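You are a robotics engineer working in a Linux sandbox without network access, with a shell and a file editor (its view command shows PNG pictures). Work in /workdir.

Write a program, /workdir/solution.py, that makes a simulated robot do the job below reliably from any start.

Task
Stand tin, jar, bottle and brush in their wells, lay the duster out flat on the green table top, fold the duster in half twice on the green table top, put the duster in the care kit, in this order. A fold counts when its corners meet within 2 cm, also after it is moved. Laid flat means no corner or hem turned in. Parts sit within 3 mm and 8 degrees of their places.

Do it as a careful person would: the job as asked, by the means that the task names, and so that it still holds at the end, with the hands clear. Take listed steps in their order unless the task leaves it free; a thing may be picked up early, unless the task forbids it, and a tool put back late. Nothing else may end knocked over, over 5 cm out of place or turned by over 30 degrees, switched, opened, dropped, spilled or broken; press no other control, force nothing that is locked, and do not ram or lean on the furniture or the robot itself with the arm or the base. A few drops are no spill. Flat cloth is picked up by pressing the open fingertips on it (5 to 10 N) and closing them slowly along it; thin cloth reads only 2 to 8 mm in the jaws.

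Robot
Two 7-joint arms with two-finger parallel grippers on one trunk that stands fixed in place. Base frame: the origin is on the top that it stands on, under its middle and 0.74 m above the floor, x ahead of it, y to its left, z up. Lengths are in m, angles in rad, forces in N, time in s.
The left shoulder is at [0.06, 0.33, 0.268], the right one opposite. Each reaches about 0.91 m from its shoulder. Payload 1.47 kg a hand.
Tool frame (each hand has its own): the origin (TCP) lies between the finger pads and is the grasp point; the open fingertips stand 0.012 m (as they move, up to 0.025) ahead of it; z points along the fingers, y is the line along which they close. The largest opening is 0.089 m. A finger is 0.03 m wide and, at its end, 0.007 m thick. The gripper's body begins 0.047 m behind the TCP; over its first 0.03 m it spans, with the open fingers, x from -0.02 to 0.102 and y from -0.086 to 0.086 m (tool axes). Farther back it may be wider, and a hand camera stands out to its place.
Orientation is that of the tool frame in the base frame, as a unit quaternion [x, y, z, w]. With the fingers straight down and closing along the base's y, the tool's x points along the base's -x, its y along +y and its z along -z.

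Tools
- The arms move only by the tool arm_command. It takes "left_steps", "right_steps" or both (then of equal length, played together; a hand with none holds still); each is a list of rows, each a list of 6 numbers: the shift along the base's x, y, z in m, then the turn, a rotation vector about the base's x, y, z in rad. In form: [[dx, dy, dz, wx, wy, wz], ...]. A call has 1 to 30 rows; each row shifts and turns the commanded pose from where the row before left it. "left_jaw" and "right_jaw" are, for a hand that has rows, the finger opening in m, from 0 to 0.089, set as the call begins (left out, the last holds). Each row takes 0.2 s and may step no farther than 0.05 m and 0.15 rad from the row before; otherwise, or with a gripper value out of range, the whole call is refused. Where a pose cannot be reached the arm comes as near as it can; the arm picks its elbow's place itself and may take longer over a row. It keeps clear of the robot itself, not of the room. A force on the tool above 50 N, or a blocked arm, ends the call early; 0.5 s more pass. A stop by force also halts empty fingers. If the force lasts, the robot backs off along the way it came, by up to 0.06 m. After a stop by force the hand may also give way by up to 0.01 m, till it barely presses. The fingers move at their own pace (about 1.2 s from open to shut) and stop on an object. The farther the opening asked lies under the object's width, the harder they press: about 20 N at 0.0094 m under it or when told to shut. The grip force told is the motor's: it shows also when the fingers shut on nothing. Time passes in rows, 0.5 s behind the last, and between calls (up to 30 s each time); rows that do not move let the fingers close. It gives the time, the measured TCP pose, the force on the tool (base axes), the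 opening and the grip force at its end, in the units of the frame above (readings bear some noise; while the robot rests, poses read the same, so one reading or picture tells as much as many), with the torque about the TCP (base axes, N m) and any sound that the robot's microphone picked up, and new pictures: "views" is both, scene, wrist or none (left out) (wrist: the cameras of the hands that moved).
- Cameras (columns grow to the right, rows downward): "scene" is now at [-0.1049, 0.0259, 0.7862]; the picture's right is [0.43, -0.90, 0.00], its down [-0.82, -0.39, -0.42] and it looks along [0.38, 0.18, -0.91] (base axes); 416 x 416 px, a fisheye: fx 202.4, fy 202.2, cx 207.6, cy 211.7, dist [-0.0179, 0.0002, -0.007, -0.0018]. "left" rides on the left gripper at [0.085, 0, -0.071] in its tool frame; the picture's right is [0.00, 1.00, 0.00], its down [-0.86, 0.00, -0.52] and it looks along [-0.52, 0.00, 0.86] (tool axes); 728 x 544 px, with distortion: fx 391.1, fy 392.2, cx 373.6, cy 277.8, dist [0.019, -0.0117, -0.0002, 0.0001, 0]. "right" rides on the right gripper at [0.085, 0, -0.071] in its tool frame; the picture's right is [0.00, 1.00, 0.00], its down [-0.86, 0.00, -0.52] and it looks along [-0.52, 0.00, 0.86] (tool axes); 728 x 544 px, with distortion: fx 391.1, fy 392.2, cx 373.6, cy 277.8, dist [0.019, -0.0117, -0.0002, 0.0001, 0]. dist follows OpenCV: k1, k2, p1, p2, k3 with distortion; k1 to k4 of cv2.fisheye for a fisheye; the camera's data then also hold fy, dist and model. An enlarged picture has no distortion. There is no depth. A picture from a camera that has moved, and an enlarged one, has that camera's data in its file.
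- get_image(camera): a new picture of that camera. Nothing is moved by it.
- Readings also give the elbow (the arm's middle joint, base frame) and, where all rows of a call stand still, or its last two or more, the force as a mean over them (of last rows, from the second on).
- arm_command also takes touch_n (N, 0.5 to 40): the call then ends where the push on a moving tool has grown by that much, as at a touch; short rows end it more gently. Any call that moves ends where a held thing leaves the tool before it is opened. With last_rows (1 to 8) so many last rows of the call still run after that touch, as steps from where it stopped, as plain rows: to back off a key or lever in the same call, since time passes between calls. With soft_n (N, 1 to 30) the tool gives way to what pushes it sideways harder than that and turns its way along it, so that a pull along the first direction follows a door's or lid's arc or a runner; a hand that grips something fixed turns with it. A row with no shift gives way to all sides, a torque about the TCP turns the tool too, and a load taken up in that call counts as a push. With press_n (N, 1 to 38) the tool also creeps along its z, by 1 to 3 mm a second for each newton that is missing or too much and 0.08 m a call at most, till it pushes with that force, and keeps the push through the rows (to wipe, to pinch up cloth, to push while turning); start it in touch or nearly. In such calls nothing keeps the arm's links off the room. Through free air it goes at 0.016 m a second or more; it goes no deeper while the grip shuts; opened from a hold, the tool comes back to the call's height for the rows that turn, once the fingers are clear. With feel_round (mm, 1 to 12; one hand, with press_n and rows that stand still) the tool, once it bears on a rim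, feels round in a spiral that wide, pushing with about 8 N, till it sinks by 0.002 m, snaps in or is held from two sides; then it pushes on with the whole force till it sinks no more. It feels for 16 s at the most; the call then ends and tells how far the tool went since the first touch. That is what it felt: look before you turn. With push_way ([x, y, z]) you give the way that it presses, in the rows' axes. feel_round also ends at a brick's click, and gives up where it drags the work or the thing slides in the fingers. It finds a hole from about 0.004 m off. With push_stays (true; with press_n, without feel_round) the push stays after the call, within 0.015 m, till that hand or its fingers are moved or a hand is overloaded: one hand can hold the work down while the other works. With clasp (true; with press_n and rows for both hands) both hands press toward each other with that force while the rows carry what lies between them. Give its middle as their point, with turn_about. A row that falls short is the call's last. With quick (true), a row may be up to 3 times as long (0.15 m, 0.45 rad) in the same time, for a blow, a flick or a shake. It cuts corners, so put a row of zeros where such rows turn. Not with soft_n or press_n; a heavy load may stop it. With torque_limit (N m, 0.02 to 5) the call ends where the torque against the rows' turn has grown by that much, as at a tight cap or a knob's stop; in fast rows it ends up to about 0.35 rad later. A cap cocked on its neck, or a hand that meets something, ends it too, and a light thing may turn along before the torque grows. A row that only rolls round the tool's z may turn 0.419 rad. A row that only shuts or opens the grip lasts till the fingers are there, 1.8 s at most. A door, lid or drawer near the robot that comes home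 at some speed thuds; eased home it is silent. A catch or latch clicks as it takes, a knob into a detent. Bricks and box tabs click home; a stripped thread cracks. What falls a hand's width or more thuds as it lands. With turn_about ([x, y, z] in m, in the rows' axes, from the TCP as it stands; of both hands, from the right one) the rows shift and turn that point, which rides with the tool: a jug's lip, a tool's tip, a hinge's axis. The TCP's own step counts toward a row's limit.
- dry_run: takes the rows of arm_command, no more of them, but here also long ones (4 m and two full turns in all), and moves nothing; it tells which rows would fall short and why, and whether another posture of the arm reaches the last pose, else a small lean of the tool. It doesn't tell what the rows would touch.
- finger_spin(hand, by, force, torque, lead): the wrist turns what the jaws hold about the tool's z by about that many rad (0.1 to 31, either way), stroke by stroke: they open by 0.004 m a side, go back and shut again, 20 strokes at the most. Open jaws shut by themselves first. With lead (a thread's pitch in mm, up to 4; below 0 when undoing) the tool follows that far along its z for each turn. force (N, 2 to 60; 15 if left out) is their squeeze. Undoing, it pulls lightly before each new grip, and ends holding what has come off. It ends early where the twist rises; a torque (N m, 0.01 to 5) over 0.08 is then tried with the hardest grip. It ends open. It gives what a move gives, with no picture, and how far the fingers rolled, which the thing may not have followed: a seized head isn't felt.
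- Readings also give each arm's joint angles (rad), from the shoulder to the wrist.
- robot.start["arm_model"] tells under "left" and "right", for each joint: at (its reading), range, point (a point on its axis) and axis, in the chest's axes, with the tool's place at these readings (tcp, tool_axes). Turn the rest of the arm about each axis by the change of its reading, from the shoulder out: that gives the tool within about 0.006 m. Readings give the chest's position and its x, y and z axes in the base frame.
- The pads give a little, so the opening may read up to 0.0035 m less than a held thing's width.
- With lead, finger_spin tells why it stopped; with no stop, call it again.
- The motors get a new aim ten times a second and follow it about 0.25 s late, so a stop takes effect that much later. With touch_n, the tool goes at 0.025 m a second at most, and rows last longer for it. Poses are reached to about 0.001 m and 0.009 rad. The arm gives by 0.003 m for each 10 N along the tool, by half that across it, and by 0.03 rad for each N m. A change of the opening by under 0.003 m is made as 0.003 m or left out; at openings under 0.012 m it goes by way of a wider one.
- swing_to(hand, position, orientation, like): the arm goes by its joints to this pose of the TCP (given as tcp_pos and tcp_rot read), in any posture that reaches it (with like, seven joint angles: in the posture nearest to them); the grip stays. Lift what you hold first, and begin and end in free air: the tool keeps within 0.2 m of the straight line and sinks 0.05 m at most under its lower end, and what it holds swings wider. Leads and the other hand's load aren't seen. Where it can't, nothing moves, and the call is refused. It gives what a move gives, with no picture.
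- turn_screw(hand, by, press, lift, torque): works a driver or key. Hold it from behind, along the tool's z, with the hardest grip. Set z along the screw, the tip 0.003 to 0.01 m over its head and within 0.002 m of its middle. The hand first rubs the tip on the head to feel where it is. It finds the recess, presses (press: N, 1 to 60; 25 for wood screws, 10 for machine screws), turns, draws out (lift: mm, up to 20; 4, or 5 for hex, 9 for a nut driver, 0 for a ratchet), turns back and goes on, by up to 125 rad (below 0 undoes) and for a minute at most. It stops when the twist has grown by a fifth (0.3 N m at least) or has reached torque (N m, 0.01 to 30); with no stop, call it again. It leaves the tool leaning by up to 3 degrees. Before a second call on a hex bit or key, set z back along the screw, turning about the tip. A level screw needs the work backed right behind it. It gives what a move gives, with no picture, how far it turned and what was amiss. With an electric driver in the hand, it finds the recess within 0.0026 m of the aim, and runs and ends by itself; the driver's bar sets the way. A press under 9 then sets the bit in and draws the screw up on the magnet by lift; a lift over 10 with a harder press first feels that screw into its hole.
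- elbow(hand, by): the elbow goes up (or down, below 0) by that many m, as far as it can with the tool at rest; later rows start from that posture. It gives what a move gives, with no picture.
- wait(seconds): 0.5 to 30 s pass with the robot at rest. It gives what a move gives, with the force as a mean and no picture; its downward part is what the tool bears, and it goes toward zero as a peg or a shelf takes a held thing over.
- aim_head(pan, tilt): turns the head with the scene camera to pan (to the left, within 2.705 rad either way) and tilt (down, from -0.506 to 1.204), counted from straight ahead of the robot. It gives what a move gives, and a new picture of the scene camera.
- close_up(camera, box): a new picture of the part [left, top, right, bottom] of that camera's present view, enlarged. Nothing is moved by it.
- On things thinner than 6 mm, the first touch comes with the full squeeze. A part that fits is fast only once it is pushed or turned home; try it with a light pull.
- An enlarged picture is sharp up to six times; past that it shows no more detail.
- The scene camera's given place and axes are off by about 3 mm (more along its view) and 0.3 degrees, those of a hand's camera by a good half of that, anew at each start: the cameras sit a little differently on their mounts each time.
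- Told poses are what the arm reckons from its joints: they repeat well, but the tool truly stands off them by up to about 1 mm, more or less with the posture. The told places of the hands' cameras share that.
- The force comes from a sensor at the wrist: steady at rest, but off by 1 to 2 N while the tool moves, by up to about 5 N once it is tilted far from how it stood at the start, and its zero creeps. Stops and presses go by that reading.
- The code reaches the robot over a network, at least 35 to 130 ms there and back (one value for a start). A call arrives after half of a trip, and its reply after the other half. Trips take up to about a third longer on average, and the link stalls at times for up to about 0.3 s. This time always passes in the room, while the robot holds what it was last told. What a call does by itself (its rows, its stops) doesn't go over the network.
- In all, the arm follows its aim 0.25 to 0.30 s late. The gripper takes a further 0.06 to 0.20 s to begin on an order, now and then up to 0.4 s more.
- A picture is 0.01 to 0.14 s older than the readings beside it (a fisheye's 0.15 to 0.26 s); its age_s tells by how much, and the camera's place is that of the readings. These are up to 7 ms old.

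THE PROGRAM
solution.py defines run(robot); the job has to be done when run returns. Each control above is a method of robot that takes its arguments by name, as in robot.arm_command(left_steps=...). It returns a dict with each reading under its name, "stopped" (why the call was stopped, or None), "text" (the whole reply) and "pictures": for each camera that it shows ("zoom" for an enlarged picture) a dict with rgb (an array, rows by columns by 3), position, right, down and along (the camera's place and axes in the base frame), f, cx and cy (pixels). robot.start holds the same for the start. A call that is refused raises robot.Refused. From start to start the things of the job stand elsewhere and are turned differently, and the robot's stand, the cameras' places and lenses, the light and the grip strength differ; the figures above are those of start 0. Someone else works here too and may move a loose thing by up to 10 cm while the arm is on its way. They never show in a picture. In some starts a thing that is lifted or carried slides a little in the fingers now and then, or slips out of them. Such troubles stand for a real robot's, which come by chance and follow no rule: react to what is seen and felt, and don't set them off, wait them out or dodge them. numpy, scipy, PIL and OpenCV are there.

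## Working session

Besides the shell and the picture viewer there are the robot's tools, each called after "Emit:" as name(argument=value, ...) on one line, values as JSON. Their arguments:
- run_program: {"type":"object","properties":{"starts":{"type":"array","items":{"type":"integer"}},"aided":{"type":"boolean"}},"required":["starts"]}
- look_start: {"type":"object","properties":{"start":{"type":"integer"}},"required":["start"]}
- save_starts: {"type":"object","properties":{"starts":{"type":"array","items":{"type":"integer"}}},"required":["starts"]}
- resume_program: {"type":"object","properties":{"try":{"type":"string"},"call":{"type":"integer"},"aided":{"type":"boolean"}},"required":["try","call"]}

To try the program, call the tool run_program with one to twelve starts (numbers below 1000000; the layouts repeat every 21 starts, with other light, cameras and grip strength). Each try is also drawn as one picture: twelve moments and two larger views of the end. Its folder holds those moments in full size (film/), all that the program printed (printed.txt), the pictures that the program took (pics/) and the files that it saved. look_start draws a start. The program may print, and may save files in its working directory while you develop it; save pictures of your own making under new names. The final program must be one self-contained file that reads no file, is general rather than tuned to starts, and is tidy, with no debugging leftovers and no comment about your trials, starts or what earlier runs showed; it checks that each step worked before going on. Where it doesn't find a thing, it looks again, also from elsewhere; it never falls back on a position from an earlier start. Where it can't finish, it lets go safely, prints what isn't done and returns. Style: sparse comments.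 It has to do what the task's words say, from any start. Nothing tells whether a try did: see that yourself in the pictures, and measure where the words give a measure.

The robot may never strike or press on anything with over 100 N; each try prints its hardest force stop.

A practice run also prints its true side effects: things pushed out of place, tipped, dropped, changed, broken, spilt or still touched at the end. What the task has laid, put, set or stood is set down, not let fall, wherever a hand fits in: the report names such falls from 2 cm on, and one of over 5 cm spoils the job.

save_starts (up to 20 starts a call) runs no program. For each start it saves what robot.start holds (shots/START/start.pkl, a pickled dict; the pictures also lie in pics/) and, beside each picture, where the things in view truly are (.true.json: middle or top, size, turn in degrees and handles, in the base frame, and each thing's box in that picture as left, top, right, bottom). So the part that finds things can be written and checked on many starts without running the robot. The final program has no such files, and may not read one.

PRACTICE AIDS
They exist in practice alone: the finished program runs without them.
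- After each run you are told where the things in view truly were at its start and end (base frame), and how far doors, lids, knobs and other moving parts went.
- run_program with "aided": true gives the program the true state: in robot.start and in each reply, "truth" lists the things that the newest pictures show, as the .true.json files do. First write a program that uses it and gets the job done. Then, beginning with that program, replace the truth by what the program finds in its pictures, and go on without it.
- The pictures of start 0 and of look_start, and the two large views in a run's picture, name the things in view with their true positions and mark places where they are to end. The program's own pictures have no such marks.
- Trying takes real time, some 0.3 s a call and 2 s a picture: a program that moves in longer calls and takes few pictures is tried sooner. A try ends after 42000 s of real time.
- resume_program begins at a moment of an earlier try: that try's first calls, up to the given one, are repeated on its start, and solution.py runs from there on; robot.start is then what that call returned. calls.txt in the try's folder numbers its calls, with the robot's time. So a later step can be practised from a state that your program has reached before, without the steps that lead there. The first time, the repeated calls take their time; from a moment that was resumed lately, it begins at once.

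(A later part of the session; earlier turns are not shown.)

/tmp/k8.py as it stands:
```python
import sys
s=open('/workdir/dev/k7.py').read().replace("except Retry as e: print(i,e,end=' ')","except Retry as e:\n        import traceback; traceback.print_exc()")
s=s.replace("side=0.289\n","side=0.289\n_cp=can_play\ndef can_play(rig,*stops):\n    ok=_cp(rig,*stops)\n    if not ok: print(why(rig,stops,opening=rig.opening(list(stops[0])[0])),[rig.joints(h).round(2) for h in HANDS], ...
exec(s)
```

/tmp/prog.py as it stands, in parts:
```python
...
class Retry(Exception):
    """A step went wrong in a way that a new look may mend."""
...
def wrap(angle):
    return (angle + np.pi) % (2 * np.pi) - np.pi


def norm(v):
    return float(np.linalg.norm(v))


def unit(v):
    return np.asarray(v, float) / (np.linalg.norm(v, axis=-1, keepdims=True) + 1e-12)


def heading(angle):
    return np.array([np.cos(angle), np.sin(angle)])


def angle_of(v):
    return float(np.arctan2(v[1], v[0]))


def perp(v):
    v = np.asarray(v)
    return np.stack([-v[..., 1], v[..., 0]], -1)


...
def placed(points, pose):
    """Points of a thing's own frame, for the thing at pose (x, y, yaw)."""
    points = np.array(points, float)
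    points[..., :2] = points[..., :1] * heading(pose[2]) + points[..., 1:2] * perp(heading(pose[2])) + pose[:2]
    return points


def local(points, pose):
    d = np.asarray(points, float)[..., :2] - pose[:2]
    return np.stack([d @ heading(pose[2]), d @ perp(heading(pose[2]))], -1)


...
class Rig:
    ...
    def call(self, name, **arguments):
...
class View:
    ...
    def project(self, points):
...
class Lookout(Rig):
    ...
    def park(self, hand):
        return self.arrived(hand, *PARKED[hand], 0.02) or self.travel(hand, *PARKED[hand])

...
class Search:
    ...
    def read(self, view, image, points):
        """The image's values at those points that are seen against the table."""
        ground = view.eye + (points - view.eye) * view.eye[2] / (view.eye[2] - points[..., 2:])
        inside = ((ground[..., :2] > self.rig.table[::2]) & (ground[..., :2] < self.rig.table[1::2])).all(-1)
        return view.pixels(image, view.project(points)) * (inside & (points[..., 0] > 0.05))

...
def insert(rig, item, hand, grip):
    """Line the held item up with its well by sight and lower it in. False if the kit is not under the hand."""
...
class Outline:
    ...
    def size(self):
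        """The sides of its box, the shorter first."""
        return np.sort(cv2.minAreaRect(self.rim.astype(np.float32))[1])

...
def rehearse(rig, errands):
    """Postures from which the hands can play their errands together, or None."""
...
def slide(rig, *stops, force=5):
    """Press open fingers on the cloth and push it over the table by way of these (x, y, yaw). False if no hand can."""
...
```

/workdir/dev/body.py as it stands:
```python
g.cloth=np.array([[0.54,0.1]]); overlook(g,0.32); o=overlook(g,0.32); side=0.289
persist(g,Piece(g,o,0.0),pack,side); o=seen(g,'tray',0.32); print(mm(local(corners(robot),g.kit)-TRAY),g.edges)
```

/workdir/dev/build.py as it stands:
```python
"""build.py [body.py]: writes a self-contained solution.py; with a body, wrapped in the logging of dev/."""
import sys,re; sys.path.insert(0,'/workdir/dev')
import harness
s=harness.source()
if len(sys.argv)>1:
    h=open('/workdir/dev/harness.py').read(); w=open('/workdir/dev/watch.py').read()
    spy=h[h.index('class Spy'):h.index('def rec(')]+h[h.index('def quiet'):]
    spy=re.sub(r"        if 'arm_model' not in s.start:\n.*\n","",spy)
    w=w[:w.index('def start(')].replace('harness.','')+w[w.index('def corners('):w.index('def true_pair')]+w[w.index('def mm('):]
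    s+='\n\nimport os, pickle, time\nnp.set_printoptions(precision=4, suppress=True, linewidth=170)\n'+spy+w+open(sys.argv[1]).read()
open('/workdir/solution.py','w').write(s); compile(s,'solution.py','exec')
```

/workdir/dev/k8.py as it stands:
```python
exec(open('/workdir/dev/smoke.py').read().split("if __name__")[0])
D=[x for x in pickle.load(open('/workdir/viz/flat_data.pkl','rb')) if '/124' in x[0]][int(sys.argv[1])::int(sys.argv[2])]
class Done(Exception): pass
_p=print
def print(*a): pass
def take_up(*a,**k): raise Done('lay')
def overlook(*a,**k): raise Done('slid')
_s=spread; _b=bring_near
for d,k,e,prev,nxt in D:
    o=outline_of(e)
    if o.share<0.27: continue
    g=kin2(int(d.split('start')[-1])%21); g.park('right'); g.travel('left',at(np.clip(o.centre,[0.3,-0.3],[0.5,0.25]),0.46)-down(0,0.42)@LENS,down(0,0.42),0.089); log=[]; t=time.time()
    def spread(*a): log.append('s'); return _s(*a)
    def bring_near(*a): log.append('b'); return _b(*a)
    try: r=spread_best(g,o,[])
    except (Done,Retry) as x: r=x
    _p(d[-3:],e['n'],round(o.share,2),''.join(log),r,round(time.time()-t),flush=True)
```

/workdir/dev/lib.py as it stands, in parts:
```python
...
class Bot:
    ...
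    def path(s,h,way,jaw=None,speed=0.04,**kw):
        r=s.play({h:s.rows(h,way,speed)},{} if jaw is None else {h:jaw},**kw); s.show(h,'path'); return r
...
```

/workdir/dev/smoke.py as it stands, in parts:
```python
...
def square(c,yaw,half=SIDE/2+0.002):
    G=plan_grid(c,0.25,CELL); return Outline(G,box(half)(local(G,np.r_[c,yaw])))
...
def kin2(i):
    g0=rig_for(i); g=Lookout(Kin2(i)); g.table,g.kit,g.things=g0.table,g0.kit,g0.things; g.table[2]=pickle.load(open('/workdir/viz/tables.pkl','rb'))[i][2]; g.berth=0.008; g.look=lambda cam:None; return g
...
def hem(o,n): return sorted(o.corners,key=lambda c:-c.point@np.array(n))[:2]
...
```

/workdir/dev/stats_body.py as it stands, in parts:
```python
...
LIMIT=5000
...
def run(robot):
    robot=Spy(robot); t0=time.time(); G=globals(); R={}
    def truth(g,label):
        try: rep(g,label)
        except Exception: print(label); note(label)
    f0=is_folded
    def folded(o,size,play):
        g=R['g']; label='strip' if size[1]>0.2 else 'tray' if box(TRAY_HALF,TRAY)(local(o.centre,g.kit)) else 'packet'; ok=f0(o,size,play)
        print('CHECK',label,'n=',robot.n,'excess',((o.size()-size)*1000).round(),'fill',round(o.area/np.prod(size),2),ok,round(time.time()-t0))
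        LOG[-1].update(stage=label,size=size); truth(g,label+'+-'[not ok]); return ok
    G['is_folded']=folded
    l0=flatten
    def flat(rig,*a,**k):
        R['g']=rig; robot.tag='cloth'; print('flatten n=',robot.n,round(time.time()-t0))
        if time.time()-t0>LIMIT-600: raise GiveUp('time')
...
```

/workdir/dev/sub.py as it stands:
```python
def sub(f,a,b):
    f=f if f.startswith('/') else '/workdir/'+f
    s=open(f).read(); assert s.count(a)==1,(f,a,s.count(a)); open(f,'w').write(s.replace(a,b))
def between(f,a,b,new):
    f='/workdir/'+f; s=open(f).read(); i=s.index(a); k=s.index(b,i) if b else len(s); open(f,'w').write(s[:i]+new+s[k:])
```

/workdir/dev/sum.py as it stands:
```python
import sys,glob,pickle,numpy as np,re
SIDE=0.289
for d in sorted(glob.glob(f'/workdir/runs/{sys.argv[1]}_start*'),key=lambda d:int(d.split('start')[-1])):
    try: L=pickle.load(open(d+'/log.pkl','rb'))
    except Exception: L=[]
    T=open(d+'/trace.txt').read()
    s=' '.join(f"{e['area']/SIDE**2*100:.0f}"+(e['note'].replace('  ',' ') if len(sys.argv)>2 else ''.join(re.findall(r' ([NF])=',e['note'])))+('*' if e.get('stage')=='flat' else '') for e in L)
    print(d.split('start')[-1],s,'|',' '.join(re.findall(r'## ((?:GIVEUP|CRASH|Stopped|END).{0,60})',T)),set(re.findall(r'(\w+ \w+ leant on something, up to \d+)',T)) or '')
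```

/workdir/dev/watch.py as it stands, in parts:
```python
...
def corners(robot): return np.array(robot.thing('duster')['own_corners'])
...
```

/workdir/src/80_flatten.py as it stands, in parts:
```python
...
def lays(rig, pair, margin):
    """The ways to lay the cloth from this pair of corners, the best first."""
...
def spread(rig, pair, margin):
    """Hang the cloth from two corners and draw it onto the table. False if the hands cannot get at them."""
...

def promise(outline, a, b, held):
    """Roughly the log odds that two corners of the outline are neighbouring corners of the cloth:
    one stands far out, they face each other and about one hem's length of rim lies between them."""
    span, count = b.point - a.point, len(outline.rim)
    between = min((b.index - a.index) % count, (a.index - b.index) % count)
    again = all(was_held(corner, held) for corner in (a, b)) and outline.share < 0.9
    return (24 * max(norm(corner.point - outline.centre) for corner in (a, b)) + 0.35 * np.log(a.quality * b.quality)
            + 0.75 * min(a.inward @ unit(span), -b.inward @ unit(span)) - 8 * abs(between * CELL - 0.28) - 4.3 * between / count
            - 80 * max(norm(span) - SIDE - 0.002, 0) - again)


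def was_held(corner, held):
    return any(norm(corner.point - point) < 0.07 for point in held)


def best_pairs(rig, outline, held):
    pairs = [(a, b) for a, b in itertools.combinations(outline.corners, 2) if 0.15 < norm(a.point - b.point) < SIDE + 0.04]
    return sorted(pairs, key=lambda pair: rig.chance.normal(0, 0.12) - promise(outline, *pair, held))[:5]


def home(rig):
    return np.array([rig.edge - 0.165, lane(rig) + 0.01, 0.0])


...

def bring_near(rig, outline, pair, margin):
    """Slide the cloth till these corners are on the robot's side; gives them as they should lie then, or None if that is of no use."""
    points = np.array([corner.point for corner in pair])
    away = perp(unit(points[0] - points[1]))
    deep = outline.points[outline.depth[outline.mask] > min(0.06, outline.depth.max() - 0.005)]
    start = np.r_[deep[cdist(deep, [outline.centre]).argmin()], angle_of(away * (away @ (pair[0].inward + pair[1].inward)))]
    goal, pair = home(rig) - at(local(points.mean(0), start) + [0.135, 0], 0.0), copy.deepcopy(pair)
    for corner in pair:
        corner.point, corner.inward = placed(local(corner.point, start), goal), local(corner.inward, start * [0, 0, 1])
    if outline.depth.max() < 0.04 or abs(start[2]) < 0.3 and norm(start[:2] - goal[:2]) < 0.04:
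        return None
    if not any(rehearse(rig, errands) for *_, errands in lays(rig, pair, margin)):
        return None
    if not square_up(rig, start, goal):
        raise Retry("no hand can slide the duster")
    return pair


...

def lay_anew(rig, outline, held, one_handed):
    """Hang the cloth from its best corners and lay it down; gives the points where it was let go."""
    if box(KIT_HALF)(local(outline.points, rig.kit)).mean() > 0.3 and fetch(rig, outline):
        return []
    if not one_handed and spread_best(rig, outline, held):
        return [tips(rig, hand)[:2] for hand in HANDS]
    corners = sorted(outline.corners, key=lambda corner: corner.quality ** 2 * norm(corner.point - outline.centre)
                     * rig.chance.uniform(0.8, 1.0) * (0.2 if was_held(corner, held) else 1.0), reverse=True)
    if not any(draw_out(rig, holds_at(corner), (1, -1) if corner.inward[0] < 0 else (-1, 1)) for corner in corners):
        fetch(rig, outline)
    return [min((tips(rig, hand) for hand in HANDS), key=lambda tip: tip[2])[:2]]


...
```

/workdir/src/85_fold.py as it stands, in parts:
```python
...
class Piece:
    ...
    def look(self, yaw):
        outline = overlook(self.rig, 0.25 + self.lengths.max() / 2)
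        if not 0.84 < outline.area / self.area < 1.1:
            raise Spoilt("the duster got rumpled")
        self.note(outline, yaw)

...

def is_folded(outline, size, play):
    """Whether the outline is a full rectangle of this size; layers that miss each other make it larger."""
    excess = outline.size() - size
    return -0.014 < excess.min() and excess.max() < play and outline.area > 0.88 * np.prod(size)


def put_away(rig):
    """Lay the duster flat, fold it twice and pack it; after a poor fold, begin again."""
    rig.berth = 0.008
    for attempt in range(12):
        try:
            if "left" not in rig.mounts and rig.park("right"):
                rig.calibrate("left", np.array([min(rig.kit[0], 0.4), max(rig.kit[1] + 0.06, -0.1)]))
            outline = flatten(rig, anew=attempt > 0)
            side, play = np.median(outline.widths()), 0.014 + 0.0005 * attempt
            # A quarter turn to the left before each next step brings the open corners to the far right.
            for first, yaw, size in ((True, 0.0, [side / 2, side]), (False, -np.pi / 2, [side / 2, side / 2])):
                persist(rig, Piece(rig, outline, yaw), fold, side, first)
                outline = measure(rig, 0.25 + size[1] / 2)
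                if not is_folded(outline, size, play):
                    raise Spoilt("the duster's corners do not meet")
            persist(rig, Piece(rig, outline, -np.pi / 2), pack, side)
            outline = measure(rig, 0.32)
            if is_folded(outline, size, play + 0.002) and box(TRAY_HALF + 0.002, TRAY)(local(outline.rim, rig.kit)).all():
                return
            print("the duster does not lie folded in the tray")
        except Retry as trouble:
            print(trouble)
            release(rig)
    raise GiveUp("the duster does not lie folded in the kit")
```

```bash
cd /workdir && python - <<'E'
import sys; sys.path.insert(0,'dev')
from sub import *
f='src/80_flatten.py'
between(f,'def promise(outline, a, b, held):','def was_held(','''def promise(outline, a, b, held):
    """Roughly the log odds that two corners of the outline are neighbouring corners of the cloth:
    one stands far out, they face each other and little of the rim lies between them."""
    span, between = b.point - a.point, abs(wrap(2 * np.pi * (b.index - a.index) / len(outline.rim)))
    again = all(was_held(corner, held) for corner in (a, b)) and outline.share < 0.9
    return (25 * max(norm(corner.point - outline.centre) for corner in (a, b)) + 0.4 * np.log(a.quality * b.quality) - again
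            + 2 * min(a.inward @ unit(span), -b.inward @ unit(span)) - 1.7 * between - 80 * max(norm(span) - SIDE - 0.002, 0))


''')
sub(f,'if 0.15 < norm(a.point - b.point) < SIDE + 0.04]','if 0.22 < norm(a.point - b.point) < SIDE + 0.04]')
between(f,'def bring_near(','def lay_anew(','''def present(rig, outline, pair, margin, x, yaw):
    """Slide the cloth till these corners are at x, with the rest toward yaw. Gives them as they should lie then, or None if it is of no use."""
    points = np.array([corner.point for corner in pair])
    away = perp(unit(points[0] - points[1]))
    deep = outline.points[outline.depth[outline.mask] > min(0.06, outline.depth.max() - 0.005)]
    start = np.r_[deep[cdist(deep, [outline.centre]).argmin()], wrap(angle_of(away * (away @ (pair[0].inward + pair[1].inward))) - yaw)]
    goal, pair = at([x, home(rig)[1]] - local(points.mean(0), start), 0.0), copy.deepcopy(pair)
    for corner in pair:
        corner.point, corner.inward = placed(local(corner.point, start), goal), heading(angle_of(corner.inward) - start[2])
    if outline.depth.max() < 0.04 or abs(start[2]) < 0.3 and norm(start[:2] - goal[:2]) < 0.03:
        return None
    if not any(rehearse(rig, errands) for *_, errands in lays(rig, pair, margin)):
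        return None
    if not square_up(rig, start, goal):
        raise Retry("no hand can slide the duster")
    return pair


def spread_best(rig, outline, held):
    """Spread the cloth from the best pair of corners that the hands can get at, where it lies or after a slide."""
    margin, near, far = 0.12 if outline.share < 0.6 else 0.085, (rig.edge - 0.3, 0.0), (rig.edge - 0.07, np.pi)
    stations = (near, None, far) if outline.share > 0.75 else (None, far, near)
    for pair, station in itertools.product(best_pairs(rig, outline, held), stations):
        if station is None and spread(rig, pair, margin):
            return True
        expected = station and present(rig, outline, pair, margin, *station)
        if expected:
            outline = overlook(rig)
            a, b = (min(outline.corners, key=lambda corner: norm(corner.point - wanted.point)) for wanted in expected)
            if not any(spread(rig, pair, margin) for pair in [(a, b)] * (a is not b) + best_pairs(rig, outline, [])):
                raise Retry("the hands cannot get at the duster's corners")
            return True
    return False


''')
s=open('dev/k8.py').read().replace('bring_near','present').replace("log.append('b')","log.append('nf'[a[-1]>1])").replace('o.share<0.27','o.share<0.4')
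open('dev/k8.py','w').write(s)
E
(timeout 500 python dev/k8.py 0 4 > /tmp/o1 2>&1 & timeout 500 python dev/k8.py 2 4 > /tmp/o2 2>&1; wait); paste /tmp/o1 /tmp/o2
cat > /tmp/t7.py <<'E'
exec(open('/workdir/dev/smoke.py').read().split("if __name__")[0])
class Done(Exception): pass
_p=print
def print(*a): log.append('NF'[int(a[1]>0)])
def take_up(*a,**k): raise Done('lay')
_q=square_up
for i in map(int,sys.argv[1:]):
  for yaw in (0.0,1.57,3.1):
    g=kin2(i); g.park('right'); o=square(home(g)[:2],0.0); log=[]; pair=tuple(hem(o,-heading(yaw))); best=best_pairs
    def best_pairs(*a): return [pair]
    def square_up(g,s,goal): global G; G=goal; log.append('slide%.1f'%s[2]); return _q(g,s,goal)
    def overlook(*a): return square(G[:2],0.0)
    try: r=spread_best(g,o,[])
    except (Done,Retry) as x: r=x
    _p(i,yaw,*log,r,end=' | ')
  _p()
E
(python /tmp/t7.py 1 5 8 3 > /tmp/o1 2>&1 & python /tmp/t7.py 17 19 7 10 > /tmp/o2 2>&1; wait); cat /tmp/o1 /tmp/o2
```

```text
148 515 0.52 s lay 2	148 314 0.64 s lay 3
152 229 0.41 sf slid 4	148 573 0.48 s lay 2
152 373 0.54 sf slid 3	148 690 0.46 s lay 3
152 574 0.44 s lay 2	148 805 0.42 sf slid 2
153 407 0.42 s lay 2	149 192 0.46 s lay 2
154 265 0.65 sf slid 4	152 296 0.45 s lay 2
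154 406 0.85 ns lay 2	152 526 0.49 s lay 2
156 459 0.6 sf slid 3	153 335 0.46 sf slid 2
156 678 0.53 sf slid 3	153 575 0.89 ns lay 2
161 309 0.57 s lay 2	154 197 0.43 sf slid 3
162 710 0.72 sf slid 3	154 665 0.5 s lay 2
163 295 0.62 s lay 2	156 622 0.51 s lay 2
163 427 0.43 sf slid 3	161 191 0.4 s lay 2
165 465 0.55 s lay 2	161 464 0.86 n slid 1
166 323 0.42 sf slid 4	162 234 0.7 s lay 3
166 636 0.57 sf slid 3	162 586 0.57 sf slid 3
166 734 0.51 sf slid 2	162 791 0.88 n slid 1
167 408 0.41 s lay 2	163 213 0.59 s lay 2
167 534 0.66 sf slid 4	166 589 0.45 s lay 3
	167 340 0.51 s lay 2
	167 704 0.47 s lay 4
1 0.0 slide-3.1 F lay | 1 1.57 slide-1.6 F lay | 1 3.1 F lay | 
5 0.0 slide-3.1 F lay | 5 1.57 slide-1.6 F lay | 5 3.1 F lay | 
8 0.0 slide-3.1 F lay | 8 1.57 slide-1.6 F lay | 8 3.1 F lay | 
3 0.0 N lay | 3 1.57 slide1.6 N lay | 3 3.1 slide-3.1 N lay | 
17 0.0 slide-3.1 F lay | 17 1.57 slide-1.6 F lay | 17 3.1 F lay | 
19 0.0 slide-3.1 F lay | 19 1.57 slide-1.6 F lay | 19 3.1 F lay | 
7 0.0 N lay | 7 1.57 slide1.6 N lay | 7 3.1 slide-3.1 N lay | 
10 0.0 N lay | 10 1.57 slide1.6 N lay | 10 3.1 slide-3.1 N lay | 
```

```bash
cd /workdir && python - <<'E'
import sys; sys.path.insert(0,'dev')
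from sub import *
f='src/85_fold.py'
sub(f,'''def is_folded(outline, size, play):
    """Whether the outline is a full rectangle of this size; layers that miss each other make it larger."""
    excess = outline.size() - size
    return -0.014 < excess.min() and excess.max() < play and outline.area > 0.88 * np.prod(size)
''','''def is_folded(outline, size, play, fill):
    """Whether the outline fills a rectangle of this size; layers that miss each other make it larger."""
    return (outline.size() - size < play).all() and outline.area > fill * np.prod(size)
''')
sub(f,'if not is_folded(outline, size, play):','if not is_folded(outline, size, [play, play + 0.005 * first], 0.88):')
sub(f,'if is_folded(outline, size, play + 0.002) and','if is_folded(outline, size, play + 0.006, 0.8) and')
f='dev/stats_body.py'
sub(f,'def folded(o,size,play):','def folded(o,size,*a):')
sub(f,'ok=f0(o,size,play)','ok=f0(o,size,*a)')
sub(f,"truth(g,label+'+-'[not ok]); return ok","truth(g,label+'+-'[not ok]); extra(g,o,label); return ok and not (label=='tray' and time.time()-t0<LIMIT-1900)")
sub(f,'    f0=is_folded\n','''    def extra(g,o,label):
        if label=='strip': return
        try:
            cam=[c for c in g.state['pictures']][0]; v=g.look(cam); u=v.project(corners(robot).mean(0))
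            g.call('close_up',camera=cam,box=[int(u[0]-60),int(u[1]-45),int(u[0]+60),int(u[1]+45)])
        except Exception as e: print('extra',e)
    f0=is_folded
''')
E
python dev/k7.py 3 5 2>&1 | tail; python dev/smoke.py 2>&1 | tail -22; python dev/build.py dev/stats_body.py
```

```text
3 F1 F2 packed 96 5 24
5 F1 F2 packed 142 4 30
look 0.26 [55. 20. 24. -6.]
look 0.2 [33. 34. 87. 10.]
look 0.38 [ -5.  29.  -9. -27.]
lay 1.0 1.0 1.84 105
span 0.214 False [(0.0015, 20), (0.0015, 20)]
look 0.47 [-5. 15.  4. -1.]
look 0.87 [ 4. 13. -7. -1.]
lay 1.0 1.0 -0.06 -3
span 0.214 False [(0.0015, 20), (0.0015, 20)]
look 0.88 [ 3. 10. -4.  0.]
look 0.88 [-8. -4. -4.  7.]
look 0.95 [ 1.  5. -8.  4.]
look 1.03 [ 1. 12.  2.  2.]
end
14.349624633789062
```

Emit:
run_program(starts=[168,169,171,172,173,174,175,176,177,178,185,187], aided=true)

```text
start 168: the program ran to its end; ended at 2224 s after 1195 calls; force stops 0; side effects: none; picture: runs/140_start168/film.png
truly, at the start (base frame, m): care kit middle [0.475, -0.272, 0.015], turned 90.0 degrees; horsehair brush middle [0.245, -0.115, 0.018], turned 24.0 degrees; balm tin middle [0.222, 0.001, 0.014], turned -157.0 degrees; wax jar middle [0.261, -0.302, 0.021], turned -78.0 degrees; lotion bottle middle [0.315, -0.152, 0.042], turned -2.0 degrees; duster middle [0.33, 0.166, 0.022], its own corners [[0.363, 0.05, 0.003], [0.333, 0.152, 0.001], [0.224, 0.227, 0.001], [0.368, 0.131, 0.039]], 19% lying open; green table top top [0.25, 0.012, 0.0], turned 0.0 degrees; care kit top [0.475, -0.221, 0.005], turned 90.0 degrees
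truly, at the end (base frame, m): care kit middle [0.475, -0.272, 0.015], turned 90.0 degrees; horsehair brush middle [0.474, -0.37, 0.03], turned 0.0 degrees; balm tin middle [0.537, -0.357, 0.026], turned 141.0 degrees; wax jar middle [0.41, -0.348, 0.033], turned -79.0 degrees; lotion bottle middle [0.409, -0.394, 0.054], turned -131.0 degrees; duster middle [0.426, 0.123, 0.003], its own corners [[0.36, -0.065, 0.004], [0.281, 0.187, 0.007], [0.521, 0.281, 0.001], [0.601, 0.035, 0.0]], 87% lying open; green table top top [0.25, 0.012, 0.0], turned 0.0 degrees; care kit top [0.475, -0.221, 0.005], turned 90.0 degrees

start 169: the program ran to its end; ended at 1789 s after 952 calls; force stops 0; side effects: none; picture: runs/140_start169/film.png
truly, at the start (base frame, m): care kit middle [0.402, -0.195, 0.015], turned 93.0 degrees; horsehair brush middle [0.241, -0.336, 0.018], turned 10.0 degrees; balm tin middle [0.185, -0.089, 0.014], turned 56.0 degrees; wax jar middle [0.176, -0.27, 0.021], turned 160.0 degrees; lotion bottle middle [0.192, -0.184, 0.042], turned -40.0 degrees; duster middle [0.291, 0.143, 0.018], its own corners [[0.34, 0.034, 0.001], [0.328, 0.132, 0.005], [0.19, 0.223, 0.001], [0.312, 0.133, 0.045]], 19% lying open; green table top top [0.2, 0.062, 0.0], turned 0.0 degrees; care kit top [0.399, -0.145, 0.005], turned 93.0 degrees
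truly, at the end (base frame, m): care kit middle [0.402, -0.195, 0.015], turned 93.0 degrees; horsehair brush middle [0.407, -0.294, 0.03], turned -177.0 degrees; balm tin middle [0.47, -0.279, 0.026], turned -3.0 degrees; wax jar middle [0.343, -0.275, 0.033], turned 119.0 degrees; lotion bottle middle [0.343, -0.322, 0.054], turned -174.0 degrees; duster middle [0.383, 0.144, 0.007], its own corners [[0.303, 0.205, 0.002], [0.481, 0.254, 0.001], [0.515, -0.001, 0.007], [0.292, 0.053, 0.007]], 68% lying open; green table top top [0.2, 0.062, 0.0], turned 0.0 degrees; care kit top [0.399, -0.145, 0.005], turned 93.0 degrees

start 171: the program ran to its end; ended at 2232 s after 1093 calls; force stops 0; side effects: none; picture: runs/140_start171/film.png
truly, at the start (base frame, m): care kit middle [0.478, -0.285, 0.015], turned 89.0 degrees; horsehair brush middle [0.211, -0.127, 0.018], turned -79.0 degrees; balm tin middle [0.377, -0.03, 0.014], turned -121.0 degrees; wax jar middle [0.25, -0.382, 0.021], turned 120.0 degrees; lotion bottle middle [0.291, -0.199, 0.042], turned 61.0 degrees; duster middle [0.306, 0.143, 0.02], its own corners [[0.325, 0.021, 0.005], [0.303, 0.137, 0.001], [0.211, 0.233, 0.001], [0.363, 0.126, 0.019]], 19% lying open; green table top top [0.25, 0.012, 0.0], turned 0.0 degrees; care kit top [0.479, -0.235, 0.005], turned 89.0 degrees
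truly, at the end (base frame, m): care kit middle [0.48, -0.285, 0.015], turned 89.0 degrees; horsehair brush middle [0.477, -0.383, 0.03], turned -1.0 degrees; balm tin middle [0.54, -0.371, 0.026], turned -165.0 degrees; wax jar middle [0.415, -0.361, 0.033], turned 133.0 degrees; lotion bottle middle [0.412, -0.407, 0.054], turned -42.0 degrees; duster middle [0.453, -0.24, 0.011], its own corners [[0.4, -0.309, 0.013], [0.407, -0.304, 0.026], [0.404, -0.305, 0.022], [0.401, -0.312, 0.015]], 23% lying open; green table top top [0.25, 0.012, 0.0], turned 0.0 degrees; care kit top [0.481, -0.234, 0.005], turned 89.0 degrees

start 172: the program ran to its end; ended at 2210 s after 1166 calls; force stops 0; side effects: none; picture: runs/140_start172/film.png
truly, at the start (base frame, m): care kit middle [0.46, -0.238, 0.015], turned 89.0 degrees; horsehair brush middle [0.238, -0.107, 0.018], turned 162.0 degrees; balm tin middle [0.263, -0.349, 0.014], turned -115.0 degrees; wax jar middle [0.166, -0.18, 0.021], turned 34.0 degrees; lotion bottle middle [0.327, 0.007, 0.042], turned 154.0 degrees; duster middle [0.32, 0.21, 0.016], its own corners [[0.358, 0.094, 0.001], [0.325, 0.194, 0.001], [0.223, 0.299, 0.001], [0.392, 0.233, 0.001]], 25% lying open; green table top top [0.25, 0.012, 0.0], turned 0.0 degrees; care kit top [0.461, -0.188, 0.005], turned 89.0 degrees
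truly, at the end (base frame, m): care kit middle [0.46, -0.238, 0.015], turned 89.0 degrees; horsehair brush middle [0.457, -0.337, 0.03], turned 179.0 degrees; balm tin middle [0.52, -0.327, 0.026], turned -111.0 degrees; wax jar middle [0.394, -0.314, 0.033], turned -26.0 degrees; lotion bottle middle [0.391, -0.361, 0.054], turned 9.0 degrees; duster middle [0.48, 0.088, 0.001], its own corners [[0.624, 0.227, -0.019], [0.611, -0.058, -0.016], [0.329, -0.056, 0.003], [0.359, 0.22, 0.001]], 95% lying open; green table top top [0.25, 0.012, 0.0], turned 0.0 degrees; care kit top [0.461, -0.188, 0.005], turned 89.0 degrees

start 173: the program ran to its end; ended at 1868 s after 940 calls; force stops 0; side effects: none; picture: runs/140_start173/film.png
truly, at the start (base frame, m): care kit middle [0.451, -0.152, 0.015], turned 96.0 degrees; horsehair brush middle [0.203, -0.195, 0.018], turned -158.0 degrees; balm tin middle [0.214, 0.024, 0.014], turned 112.0 degrees; wax jar middle [0.287, -0.357, 0.021], turned 123.0 degrees; lotion bottle middle [0.178, -0.054, 0.042], turned 41.0 degrees; duster middle [0.343, 0.28, 0.02], its own corners [[0.384, 0.165, 0.001], [0.379, 0.273, 0.003], [0.252, 0.386, 0.001], [0.374, 0.253, 0.051]], 19% lying open; green table top top [0.25, 0.062, 0.0], turned 0.0 degrees; care kit top [0.446, -0.101, 0.005], turned 96.0 degrees
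truly, at the end (base frame, m): care kit middle [0.451, -0.151, 0.015], turned 96.0 degrees; horsehair brush middle [0.461, -0.248, 0.03], turned -174.0 degrees; balm tin middle [0.521, -0.23, 0.026], turned 59.0 degrees; wax jar middle [0.396, -0.234, 0.033], turned 136.0 degrees; lotion bottle middle [0.398, -0.28, 0.054], turned 70.0 degrees; duster middle [0.447, 0.174, 0.004], its own corners [[0.597, 0.311, 0.001], [0.356, 0.277, 0.002], [0.341, 0.113, 0.002], [0.565, 0.039, 0.002]], 76% lying open; green table top top [0.25, 0.062, 0.0], turned 0.0 degrees; care kit top [0.446, -0.101, 0.005], turned 96.0 degrees

start 174: the program ran to its end; ended at 2290 s after 1169 calls; force stops 0; side effects: none; picture: runs/140_start174/film.png
truly, at the start (base frame, m): care kit middle [0.456, -0.225, 0.015], turned 89.0 degrees; horsehair brush middle [0.184, -0.28, 0.018], turned 67.0 degrees; balm tin middle [0.246, -0.132, 0.014], turned -161.0 degrees; wax jar middle [0.295, -0.269, 0.021], turned 119.0 degrees; lotion bottle middle [0.254, -0.371, 0.042], turned 13.0 degrees; duster middle [0.367, 0.181, 0.023], its own corners [[0.392, 0.05, 0.013], [0.418, 0.18, 0.001], [0.263, 0.256, 0.001], [0.412, 0.156, 0.023]], 18% lying open; green table top top [0.25, 0.012, 0.0], turned 0.0 degrees; care kit top [0.457, -0.174, 0.005], turned 89.0 degrees
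truly, at the end (base frame, m): care kit middle [0.456, -0.225, 0.015], turned 89.0 degrees; horsehair brush middle [0.452, -0.324, 0.03], turned -2.0 degrees; balm tin middle [0.516, -0.313, 0.026], turned 151.0 degrees; wax jar middle [0.391, -0.3, 0.033], turned 104.0 degrees; lotion bottle middle [0.388, -0.346, 0.054], turned -66.0 degrees; duster middle [0.471, -0.189, 0.014], its own corners [[0.536, -0.248, 0.038], [0.52, -0.249, 0.033], [0.524, -0.255, 0.039], [0.534, -0.249, 0.026]], 25% lying open; green table top top [0.25, 0.012, 0.0], turned 0.0 degrees; care kit top [0.457, -0.174, 0.005], turned 89.0 degrees

start 175: the program ran to its end; ended at 1769 s after 940 calls; force stops 0; side effects: none; picture: runs/140_start175/film.png
truly, at the start (base frame, m): care kit middle [0.455, -0.215, 0.015], turned -99.0 degrees; horsehair brush middle [0.191, -0.169, 0.018], turned 9.0 degrees; balm tin middle [0.25, -0.307, 0.014], turned -55.0 degrees; wax jar middle [0.326, -0.424, 0.021], turned 68.0 degrees; lotion bottle middle [0.281, -0.176, 0.042], turned 54.0 degrees; duster middle [0.354, 0.2, 0.016], its own corners [[0.398, 0.084, 0.002], [0.412, 0.186, 0.003], [0.272, 0.303, 0.001], [0.31, 0.17, 0.001]], 28% lying open; green table top top [0.25, 0.012, 0.0], turned 0.0 degrees; care kit top [0.447, -0.265, 0.005], turned -99.0 degrees
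truly, at the end (base frame, m): care kit middle [0.455, -0.215, 0.015], turned -99.0 degrees; horsehair brush middle [0.47, -0.118, 0.03], turned -9.0 degrees; balm tin middle [0.407, -0.119, 0.026], turned -119.0 degrees; wax jar middle [0.53, -0.149, 0.033], turned 61.0 degrees; lotion bottle middle [0.539, -0.104, 0.054], turned 83.0 degrees; duster middle [0.398, 0.098, 0.004], its own corners [[0.341, 0.033, 0.001], [0.337, 0.034, 0.001], [0.326, 0.022, 0.001], [0.313, 0.041, 0.001]], 28% lying open; green table top top [0.25, 0.012, 0.0], turned 0.0 degrees; care kit top [0.447, -0.265, 0.005], turned -99.0 degrees

start 176: the program ran to its end; ended at 1932 s after 1035 calls; force stops 0; side effects: none; picture: runs/140_start176/film.png
truly, at the start (base frame, m): care kit middle [0.401, -0.145, 0.015], turned 92.0 degrees; horsehair brush middle [0.06, -0.122, 0.018], turned -6.0 degrees; balm tin middle [0.199, -0.009, 0.014], turned -31.0 degrees; wax jar middle [0.256, -0.354, 0.021], turned 6.0 degrees; lotion bottle middle [0.183, -0.138, 0.042], turned 7.0 degrees; duster middle [0.3, 0.184, 0.02], its own corners [[0.373, 0.084, 0.003], [0.319, 0.184, 0.001], [0.181, 0.221, 0.001], [0.344, 0.189, 0.048]], 20% lying open; green table top top [0.2, 0.062, 0.0], turned 0.0 degrees; care kit top [0.4, -0.095, 0.005], turned 92.0 degrees
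truly, at the end (base frame, m): care kit middle [0.401, -0.145, 0.015], turned 92.0 degrees; horsehair brush middle [0.404, -0.243, 0.03], turned 2.0 degrees; balm tin middle [0.466, -0.23, 0.026], turned -96.0 degrees; wax jar middle [0.34, -0.224, 0.033], turned 14.0 degrees; lotion bottle middle [0.339, -0.269, 0.054], turned 25.0 degrees; duster middle [0.369, 0.183, 0.004], its own corners [[0.28, 0.321, 0.001], [0.271, 0.091, 0.001], [0.505, 0.04, 0.007], [0.491, 0.326, 0.003]], 82% lying open; green table top top [0.2, 0.062, 0.0], turned 0.0 degrees; care kit top [0.4, -0.095, 0.005], turned 92.0 degrees

start 177: the program ran to its end; ended at 2002 s after 1087 calls; force stops 0; side effects: none; picture: runs/140_start177/film.png
truly, at the start (base frame, m): care kit middle [0.459, -0.22, 0.015], turned 85.0 degrees; horsehair brush middle [0.244, -0.139, 0.018], turned 141.0 degrees; balm tin middle [0.231, -0.262, 0.014], turned -51.0 degrees; lotion bottle middle [0.12, -0.235, 0.042], turned 163.0 degrees; duster middle [0.337, 0.186, 0.02], its own corners [[0.361, 0.076, 0.002], [0.349, 0.174, 0.001], [0.234, 0.254, 0.001], [0.389, 0.157, 0.019]], 18% lying open; green table top top [0.25, 0.012, 0.0], turned 0.0 degrees; care kit top [0.463, -0.17, 0.005], turned 85.0 degrees
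truly, at the end (base frame, m): care kit middle [0.441, -0.228, 0.015], turned 90.0 degrees; horsehair brush middle [0.442, -0.327, 0.03], turned -179.0 degrees; balm tin middle [0.504, -0.314, 0.026], turned -89.0 degrees; wax jar middle [0.379, -0.305, 0.033], turned 28.0 degrees; lotion bottle middle [0.376, -0.352, 0.054], turned 162.0 degrees; duster middle [0.477, 0.102, 0.001], its own corners [[0.347, 0.256, 0.006], [0.333, -0.023, 0.019], [0.612, -0.052, -0.008], [0.604, 0.225, -0.026]], 93% lying open; green table top top [0.25, 0.012, 0.0], turned 0.0 degrees; care kit top [0.441, -0.178, 0.005], turned 90.0 degrees

start 178: the program ran to its end; ended at 1862 s after 999 calls; force stops 0; side effects: none; picture: runs/140_start178/film.png
truly, at the start (base frame, m): care kit middle [0.435, -0.262, 0.015], turned -98.0 degrees; horsehair brush middle [0.262, -0.056, 0.018], turned 95.0 degrees; balm tin middle [0.201, -0.126, 0.014], turned 65.0 degrees; lotion bottle middle [0.267, -0.301, 0.042], turned 67.0 degrees; duster middle [0.384, 0.204, 0.017], its own corners [[0.424, 0.095, 0.001], [0.395, 0.187, 0.001], [0.291, 0.303, 0.001], [0.439, 0.219, 0.002]], 22% lying open; green table top top [0.25, 0.012, 0.0], turned 0.0 degrees; care kit top [0.428, -0.312, 0.005], turned -98.0 degrees
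truly, at the end (base frame, m): care kit middle [0.435, -0.262, 0.015], turned -98.0 degrees; horsehair brush middle [0.449, -0.164, 0.03], turned 172.0 degrees; balm tin middle [0.385, -0.169, 0.026], turned -1.0 degrees; wax jar middle [0.509, -0.194, 0.033], turned -98.0 degrees; lotion bottle middle [0.517, -0.149, 0.054], turned 176.0 degrees; duster middle [0.478, 0.099, 0.002], its own corners [[0.619, -0.051, -0.008], [0.613, 0.238, -0.007], [0.341, 0.253, 0.001], [0.328, -0.03, 0.003]], 92% lying open; green table top top [0.25, 0.012, 0.0], turned 0.0 degrees; care kit top [0.428, -0.312, 0.005], turned -98.0 degrees

start 185: the program ran to its end; ended at 1766 s after 928 calls; force stops 0; side effects: none; picture: runs/140_start185/film.png
truly, at the start (base frame, m): care kit middle [0.416, -0.205, 0.015], turned 92.0 degrees; horsehair brush middle [0.056, -0.107, 0.018], turned 77.0 degrees; balm tin middle [0.203, -0.079, 0.014], turned 105.0 degrees; wax jar middle [0.242, -0.354, 0.021], turned -44.0 degrees; lotion bottle middle [0.248, -0.211, 0.042], turned -70.0 degrees; duster middle [0.313, 0.234, 0.021], its own corners [[0.342, 0.13, 0.001], [0.343, 0.225, 0.001], [0.241, 0.312, 0.001], [0.347, 0.207, 0.04]], 18% lying open; green table top top [0.2, 0.062, 0.0], turned 0.0 degrees; care kit top [0.415, -0.155, 0.005], turned 92.0 degrees
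truly, at the end (base frame, m): care kit middle [0.416, -0.205, 0.015], turned 92.0 degrees; horsehair brush middle [0.419, -0.303, 0.03], turned -178.0 degrees; balm tin middle [0.482, -0.29, 0.026], turned 46.0 degrees; wax jar middle [0.356, -0.284, 0.033], turned -35.0 degrees; lotion bottle middle [0.355, -0.33, 0.054], turned 170.0 degrees; duster middle [0.388, 0.139, 0.007], its own corners [[0.31, 0.236, 0.001], [0.495, 0.244, 0.001], [0.511, 0.002, 0.015], [0.263, 0.092, 0.004]], 65% lying open; green table top top [0.2, 0.062, 0.0], turned 0.0 degrees; care kit top [0.415, -0.155, 0.005], turned 92.0 degrees

start 187: the program ran to its end; ended at 448 s after 293 calls; force stops 0; side effects: none; picture: runs/140_start187/film.png
truly, at the start (base frame, m): care kit middle [0.36, -0.107, 0.015], turned 89.0 degrees; horsehair brush middle [0.258, -0.338, 0.018], turned -15.0 degrees; balm tin middle [0.168, -0.026, 0.014], turned -109.0 degrees; wax jar middle [0.357, -0.313, 0.021], turned 19.0 degrees; lotion bottle middle [0.049, -0.231, 0.042], turned 32.0 degrees; duster middle [0.296, 0.181, 0.02], its own corners [[0.314, 0.057, 0.003], [0.33, 0.171, 0.001], [0.196, 0.26, 0.001], [0.356, 0.162, 0.026]], 21% lying open; green table top top [0.2, 0.062, 0.0], turned 0.0 degrees; care kit top [0.361, -0.056, 0.005], turned 89.0 degrees
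truly, at the end (base frame, m): care kit middle [0.36, -0.107, 0.015], turned 89.0 degrees; horsehair brush middle [0.258, -0.338, 0.018], turned -15.0 degrees; balm tin middle [0.422, -0.194, 0.026], turned 145.0 degrees; wax jar middle [0.296, -0.182, 0.033], turned 15.0 degrees; lotion bottle middle [0.293, -0.228, 0.054], turned 9.0 degrees; duster middle [0.296, 0.181, 0.02], its own corners [[0.314, 0.057, 0.003], [0.33, 0.171, 0.001], [0.196, 0.26, 0.001], [0.356, 0.162, 0.026]], 21% lying open; green table top top [0.2, 0.062, 0.0], turned 0.0 degrees; care kit top [0.361, -0.056, 0.005], turned 89.0 degrees
```

```bash
cd /workdir; cp solution.py /tmp/sol140.py; python dev/sum.py 140 | cut -c1-700; for d in runs/140_*; do echo == $d; grep -E '^## (CHECK|strip|packet|tray|FLAT|the |an |no |Stopped|CRASH)' $d/trace.txt | cut -c4-130; done
```

```text
168 18 30 32F 70 80F 80 71F 96 98* 97 96 95 95 50 52 51 27 27 35 34F 31 31F 30N 45F 41N 83 71N 96 100* 96 94 94 94 94 94 94 91N 98 100* 96 94 94 94 94 58 58 59F 52N 55F 93 99 99 100 94 91 | Stopped: time. Not done: the duster laid flat, folded twice and put END 5307 
169 20 24 27 36F 53 53F 40 45F 72 73F 86 75F 83 69F 86 86 95 97* 99 98 52 52 52F 26 35 38 41F 44 44F 46 50F 77 77F 72 | Stopped: time. Not done: the duster laid flat, folded twice and put END 5026 
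171 17 28F 42N 76 69N 99* 99 98 98 97 51 51 27 28 26 26 21 32 37F 38F 38F 86 81F 74 76F 82 71F 75 65F 74 78F 87 92 94 98 99* 100 100 52 52 27 27 23 | END 6101 
172 26 23 23 32 33F 33N 44F 43N 87 89 85 82N 84F 80 69F 80 79F 79 74N 101 99 102* 101 99 99 99 99 99 99 102N 100 99 100 102* 101 100 100 99 100 100 100 79N 93 87 97 100* 102 98 96 96 96 96 | Stopped: time. Not done: the duster laid flat, folded twice and put END 5255 
173 19 30 31F 54N 98 84F 95 98 98 100* 101 99 51 49 51 50 51 51 49 49 52F 54 64F 64 67F 80 72F 71 66F 80 70F 78 70F 79 69F 77 68F 80 | Stopped: time. Not done: the duster laid flat, folded twice and put END 5035 
174 16 23 29 34F 38 38F 56N 81 69F 95 97* 99 95 94 94 94 94 94 94 94 94 93 94 94 52 52 52F 95 97 95 97 99 100 85N 100 100 100 102 91F 99 96 98 100 100 77N 100 97* 97 94 51 51 27 27 26 | Stopped: time. Not done: the duster laid flat, folded twice and put END 5084 
175 28 30F 28F 39N 45N 39F 45 44F 48 49F 69N 61F 84 79N 68 71F 94 97 96N 93 97 98* 100 99 99 98 97 97 97 99N 99 99* 100 99 52 52 28 | Stopped: time. Not done: the duster laid flat, folded twice and put END 4437 
176 19 24 28 31F 31 33F 40 39F 81 74F 79 74F 90 98* 98 98 60 61 61F 56 59F 46 45F 76 71F 91 87 90 82F 86 92 91 82F 81 80F 86 | Stopped: time. Not done: the duster laid flat, folded twice and put END 5069 
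177 17 38 47N 36F 69 79F 96 88 92 98 100* 99 98 52 52 27 27 25 25 23 29 29F 51 57F 62 69F 28F 60 58F 81 80N 97 90 91 100* 98 97 96 96 96 96 | Stopped: time. Not done: the duster laid flat, folded twice and put END 5188 
178 23 25 44F 61N 100 101 98* 97 52 52 27 27 27 26 26 26 32F 22 31F 39N 29F 50 40F 50N 98 91 101* 98 95 95 95 94 94 | Stopped: time. Not done: the duster laid flat, folded twice and put END 5053 
185 17 26 27F 39 39F 55 58F 50 54F 60 60 60 59F 58F 68 75F 86 82F 65 66F 65 65F 70 67F 66 68F 81 79F 67 | Stopped: time. Not done: the duster laid flat, folded twice and put END 5194 
187  | Stopped: the brush is not in its well. Not done: the brush in its w END 480 
== runs/140_start168
the tin slipped from the fingers
the jar slipped from the fingers
FLAT n= 304 1166
CHECK strip n= 376 excess [10. 11.] fill 1.03 True 1360
strip+ 03:6/8[-6,-2,5] 12:24/24[23,5,2] top 0.019
CHECK packet n= 423 excess [10. 14.] fill 1.12 False 1578
packet- 25/25 [[-2,-9,1],[-2,16,1],[4,-6,1],[0,0,8]] top 0.017
the duster's corners do not meet
FLAT n= 742 3231
the duster does not stay at the table's edge
FLAT n= 891 3677
CHECK strip n= 974 excess [37. 22.] fill 1.17 False 3933
strip- 01:56/56[-33,45,0] 23:100/101[99,10,17] top 0.033
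the duster's corners do not meet
Stopped: time. Not done: the duster laid flat, folded twice and put in the kit; the last check of the wells.
== runs/140_start169
FLAT n= 561 2494
CHECK strip n= 609 excess [ 7. 21.] fill 1.09 False 2645
strip- 01:3/3[3,1,1] 23:7/9[-6,4,5] top 0.015
the duster's corners do not meet
Stopped: time. Not done: the duster laid flat, folded twice and put in the kit; the last check of the wells.
== runs/140_start171
the jar is not between the fingers
FLAT n= 285 1223
CHECK strip n= 356 excess [ 5. 16.] fill 1.03 True 1429
strip+ 01:12/14[-11,-4,-7] 23:7/9[0,7,6] top 0.015
CHECK packet n= 400 excess [11. 12.] fill 1.11 True 1616
packet+ 18/21 [[-5,-6,16],[-8,7,8],[3,-2,2],[9,0,1]] top 0.02
CHECK tray n= 449 excess [ 4. 11.] fill 1.07 True 1945
tray+ 26/26 [[6,-7,15],[-11,-10,10],[0,6,8],[4,11,6]] top 0.024
the duster does not lie folded in the tray
FLAT n= 943 5287
CHECK strip n= 996 excess [ 5. 12.] fill 1.06 True 5475
strip+ 03:7/7[-7,1,-2] 12:1/2[1,-1,-1] top 0.014
CHECK packet n= 1035 excess [11. 11.] fill 1.11 True 5674
packet+ 6/9 [[-2,-1,8],[1,3,1],[2,1,1],[-2,-2,7]] top 0.016
CHECK tray n= 1081 excess [-4.  7.] fill 0.94 True 6089
tray+ 10/16 [[-3,-2,13],[4,4,26],[1,3,22],[-2,-5,15]] top 0.031
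== runs/140_start172
FLAT n= 705 3461
the duster does not stay at the table's edge
FLAT n= 909 4191
the duster does not stay at the table's edge
FLAT n= 1100 5119
the duster does not stay at the table's edge
Stopped: time. Not done: the duster laid flat, folded twice and put in the kit; the last check of the wells.
== runs/140_start173
the tin is not between the fingers
FLAT n= 378 1494
CHECK strip n= 428 excess [ 2. 12.] fill 1.02 True 1661
strip+ 01:2/3[0,-2,2] 23:7/17[1,7,-15] top 0.033
the duster does not stay at the table's edge
Stopped: time. Not done: the duster laid flat, folded twice and put in the kit; the last check of the wells.
== runs/140_start174
FLAT n= 371 1694
the duster's corner is not between the fingers
the duster's corner is not between the fingers
CHECK strip n= 554 excess [11. 22.] fill 1.07 False 2213
strip- 03:14/14[-14,-2,-3] 12:25/30[25,-3,16] top 0.027
the duster's corners do not meet
FLAT n= 1027 4016
CHECK strip n= 1076 excess [ 7. 18.] fill 1.07 True 4324
strip+ 01:15/20[-11,-10,-13] 23:11/13[8,8,7] top 0.015
CHECK packet n= 1121 excess [10. 10.] fill 1.12 True 4652
packet+ 15/20 [[-2,-3,20],[6,8,8],[-6,1,7],[2,-6,1]] top 0.025
CHECK tray n= 1165 excess [11. 12.] fill 1.09 True 5079
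tray+ 16/17 [[8,2,38],[-8,1,33],[-4,-5,39],[6,1,26]] top 0.039
the duster does not lie folded in the tray
Stopped: time. Not done: the duster laid flat, folded twice and put in the kit; the last check of the wells.
== runs/140_start175
FLAT n= 696 3254
the duster does not stay at the table's edge
FLAT n= 850 3813
CHECK strip n= 895 excess [ 5. 14.] fill 1.05 True 4066
strip+ 01:6/7[-1,-6,3] 23:18/21[-18,-1,-10] top 0.017
CHECK packet n= 934 excess [13. 17.] fill 1.16 False 4430
packet- 29/29 [[12,1,1],[8,2,1],[-3,-11,1],[-16,8,1]] top 0.024
the duster's corners do not meet
Stopped: time. Not done: the duster laid flat, folded twice and put in the kit; the last check of the wells.
== runs/140_start176
no way to take the brush
no way to take the brush
no way to take the brush
no way to take the brush
no way to take the brush
FLAT n= 510 2127
CHECK strip n= 560 excess [42. 25.] fill 1.22 False 2293
strip- 03:91/91[91,-1,8] 12:53/53[44,-29,-2] top 0.016
the duster's corners do not meet
Stopped: time. Not done: the duster laid flat, folded twice and put in the kit; the last check of the wells.
== runs/140_start177
FLAT n= 446 1664
CHECK strip n= 492 excess [ 5. 14.] fill 1.05 True 1824
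strip+ 01:12/12[-12,1,-3] 23:3/3[0,3,1] top 0.016
CHECK packet n= 540 excess [5. 8.] fill 1.07 True 2013
packet+ 12/15 [[-3,-4,1],[-3,8,2],[2,-1,8],[3,-2,11]] top 0.019
CHECK tray n= 584 excess [6. 6.] fill 0.99 True 2284
tray+ 9/10 [[5,1,9],[-4,-1,13],[-2,-1,16],[1,2,17]] top 0.031
the duster does not lie folded in the tray
the duster slipped from the fingers
FLAT n= 1009 5031
the duster does not stay at the table's edge
Stopped: time. Not done: the duster laid flat, folded twice and put in the kit; the last check of the wells.
== runs/140_start178
the bottle slipped from the fingers
FLAT n= 400 1385
CHECK strip n= 443 excess [ 7. 15.] fill 1.07 True 1534
strip+ 03:9/11[-9,1,-6] 12:7/7[-3,6,-3] top 0.013
CHECK packet n= 486 excess [ 8. 10.] fill 1.1 True 1744
packet+ 8/9 [[-2,-1,2],[2,1,10],[-2,-2,9],[3,4,7]] top 0.015
CHECK tray n= 547 excess [ 6. 11.] fill 1.07 True 2129
tray+ 14/14 [[7,-2,8],[-1,8,12],[-5,-5,10],[-2,1,9]] top 0.027
the duster does not lie folded in the tray
the arms cannot make that move
FLAT n= 916 4840
the duster does not stay at the table's edge
Stopped: time. Not done: the duster laid flat, folded twice and put in the kit; the last check of the wells.
== runs/140_start185
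the hands cannot get at the duster's corners
Stopped: time. Not done: the duster laid flat, folded twice and put in the kit; the last check of the wells.
== runs/140_start187
the brush is not between the fingers
the brush is not between the fingers
the brush is not between the fingers
the brush is not between the fingers
the brush is not between the fingers
the brush is not between the fingers
the brush is not between the fingers
the brush is not between the fingers
the brush is not between the fingers
the brush is not between the fingers
the brush is not between the fingers
the brush is not between the fingers
Stopped: the brush is not in its well. Not done: the brush in its well; checking the wells; the duster laid flat, folded twice 
```

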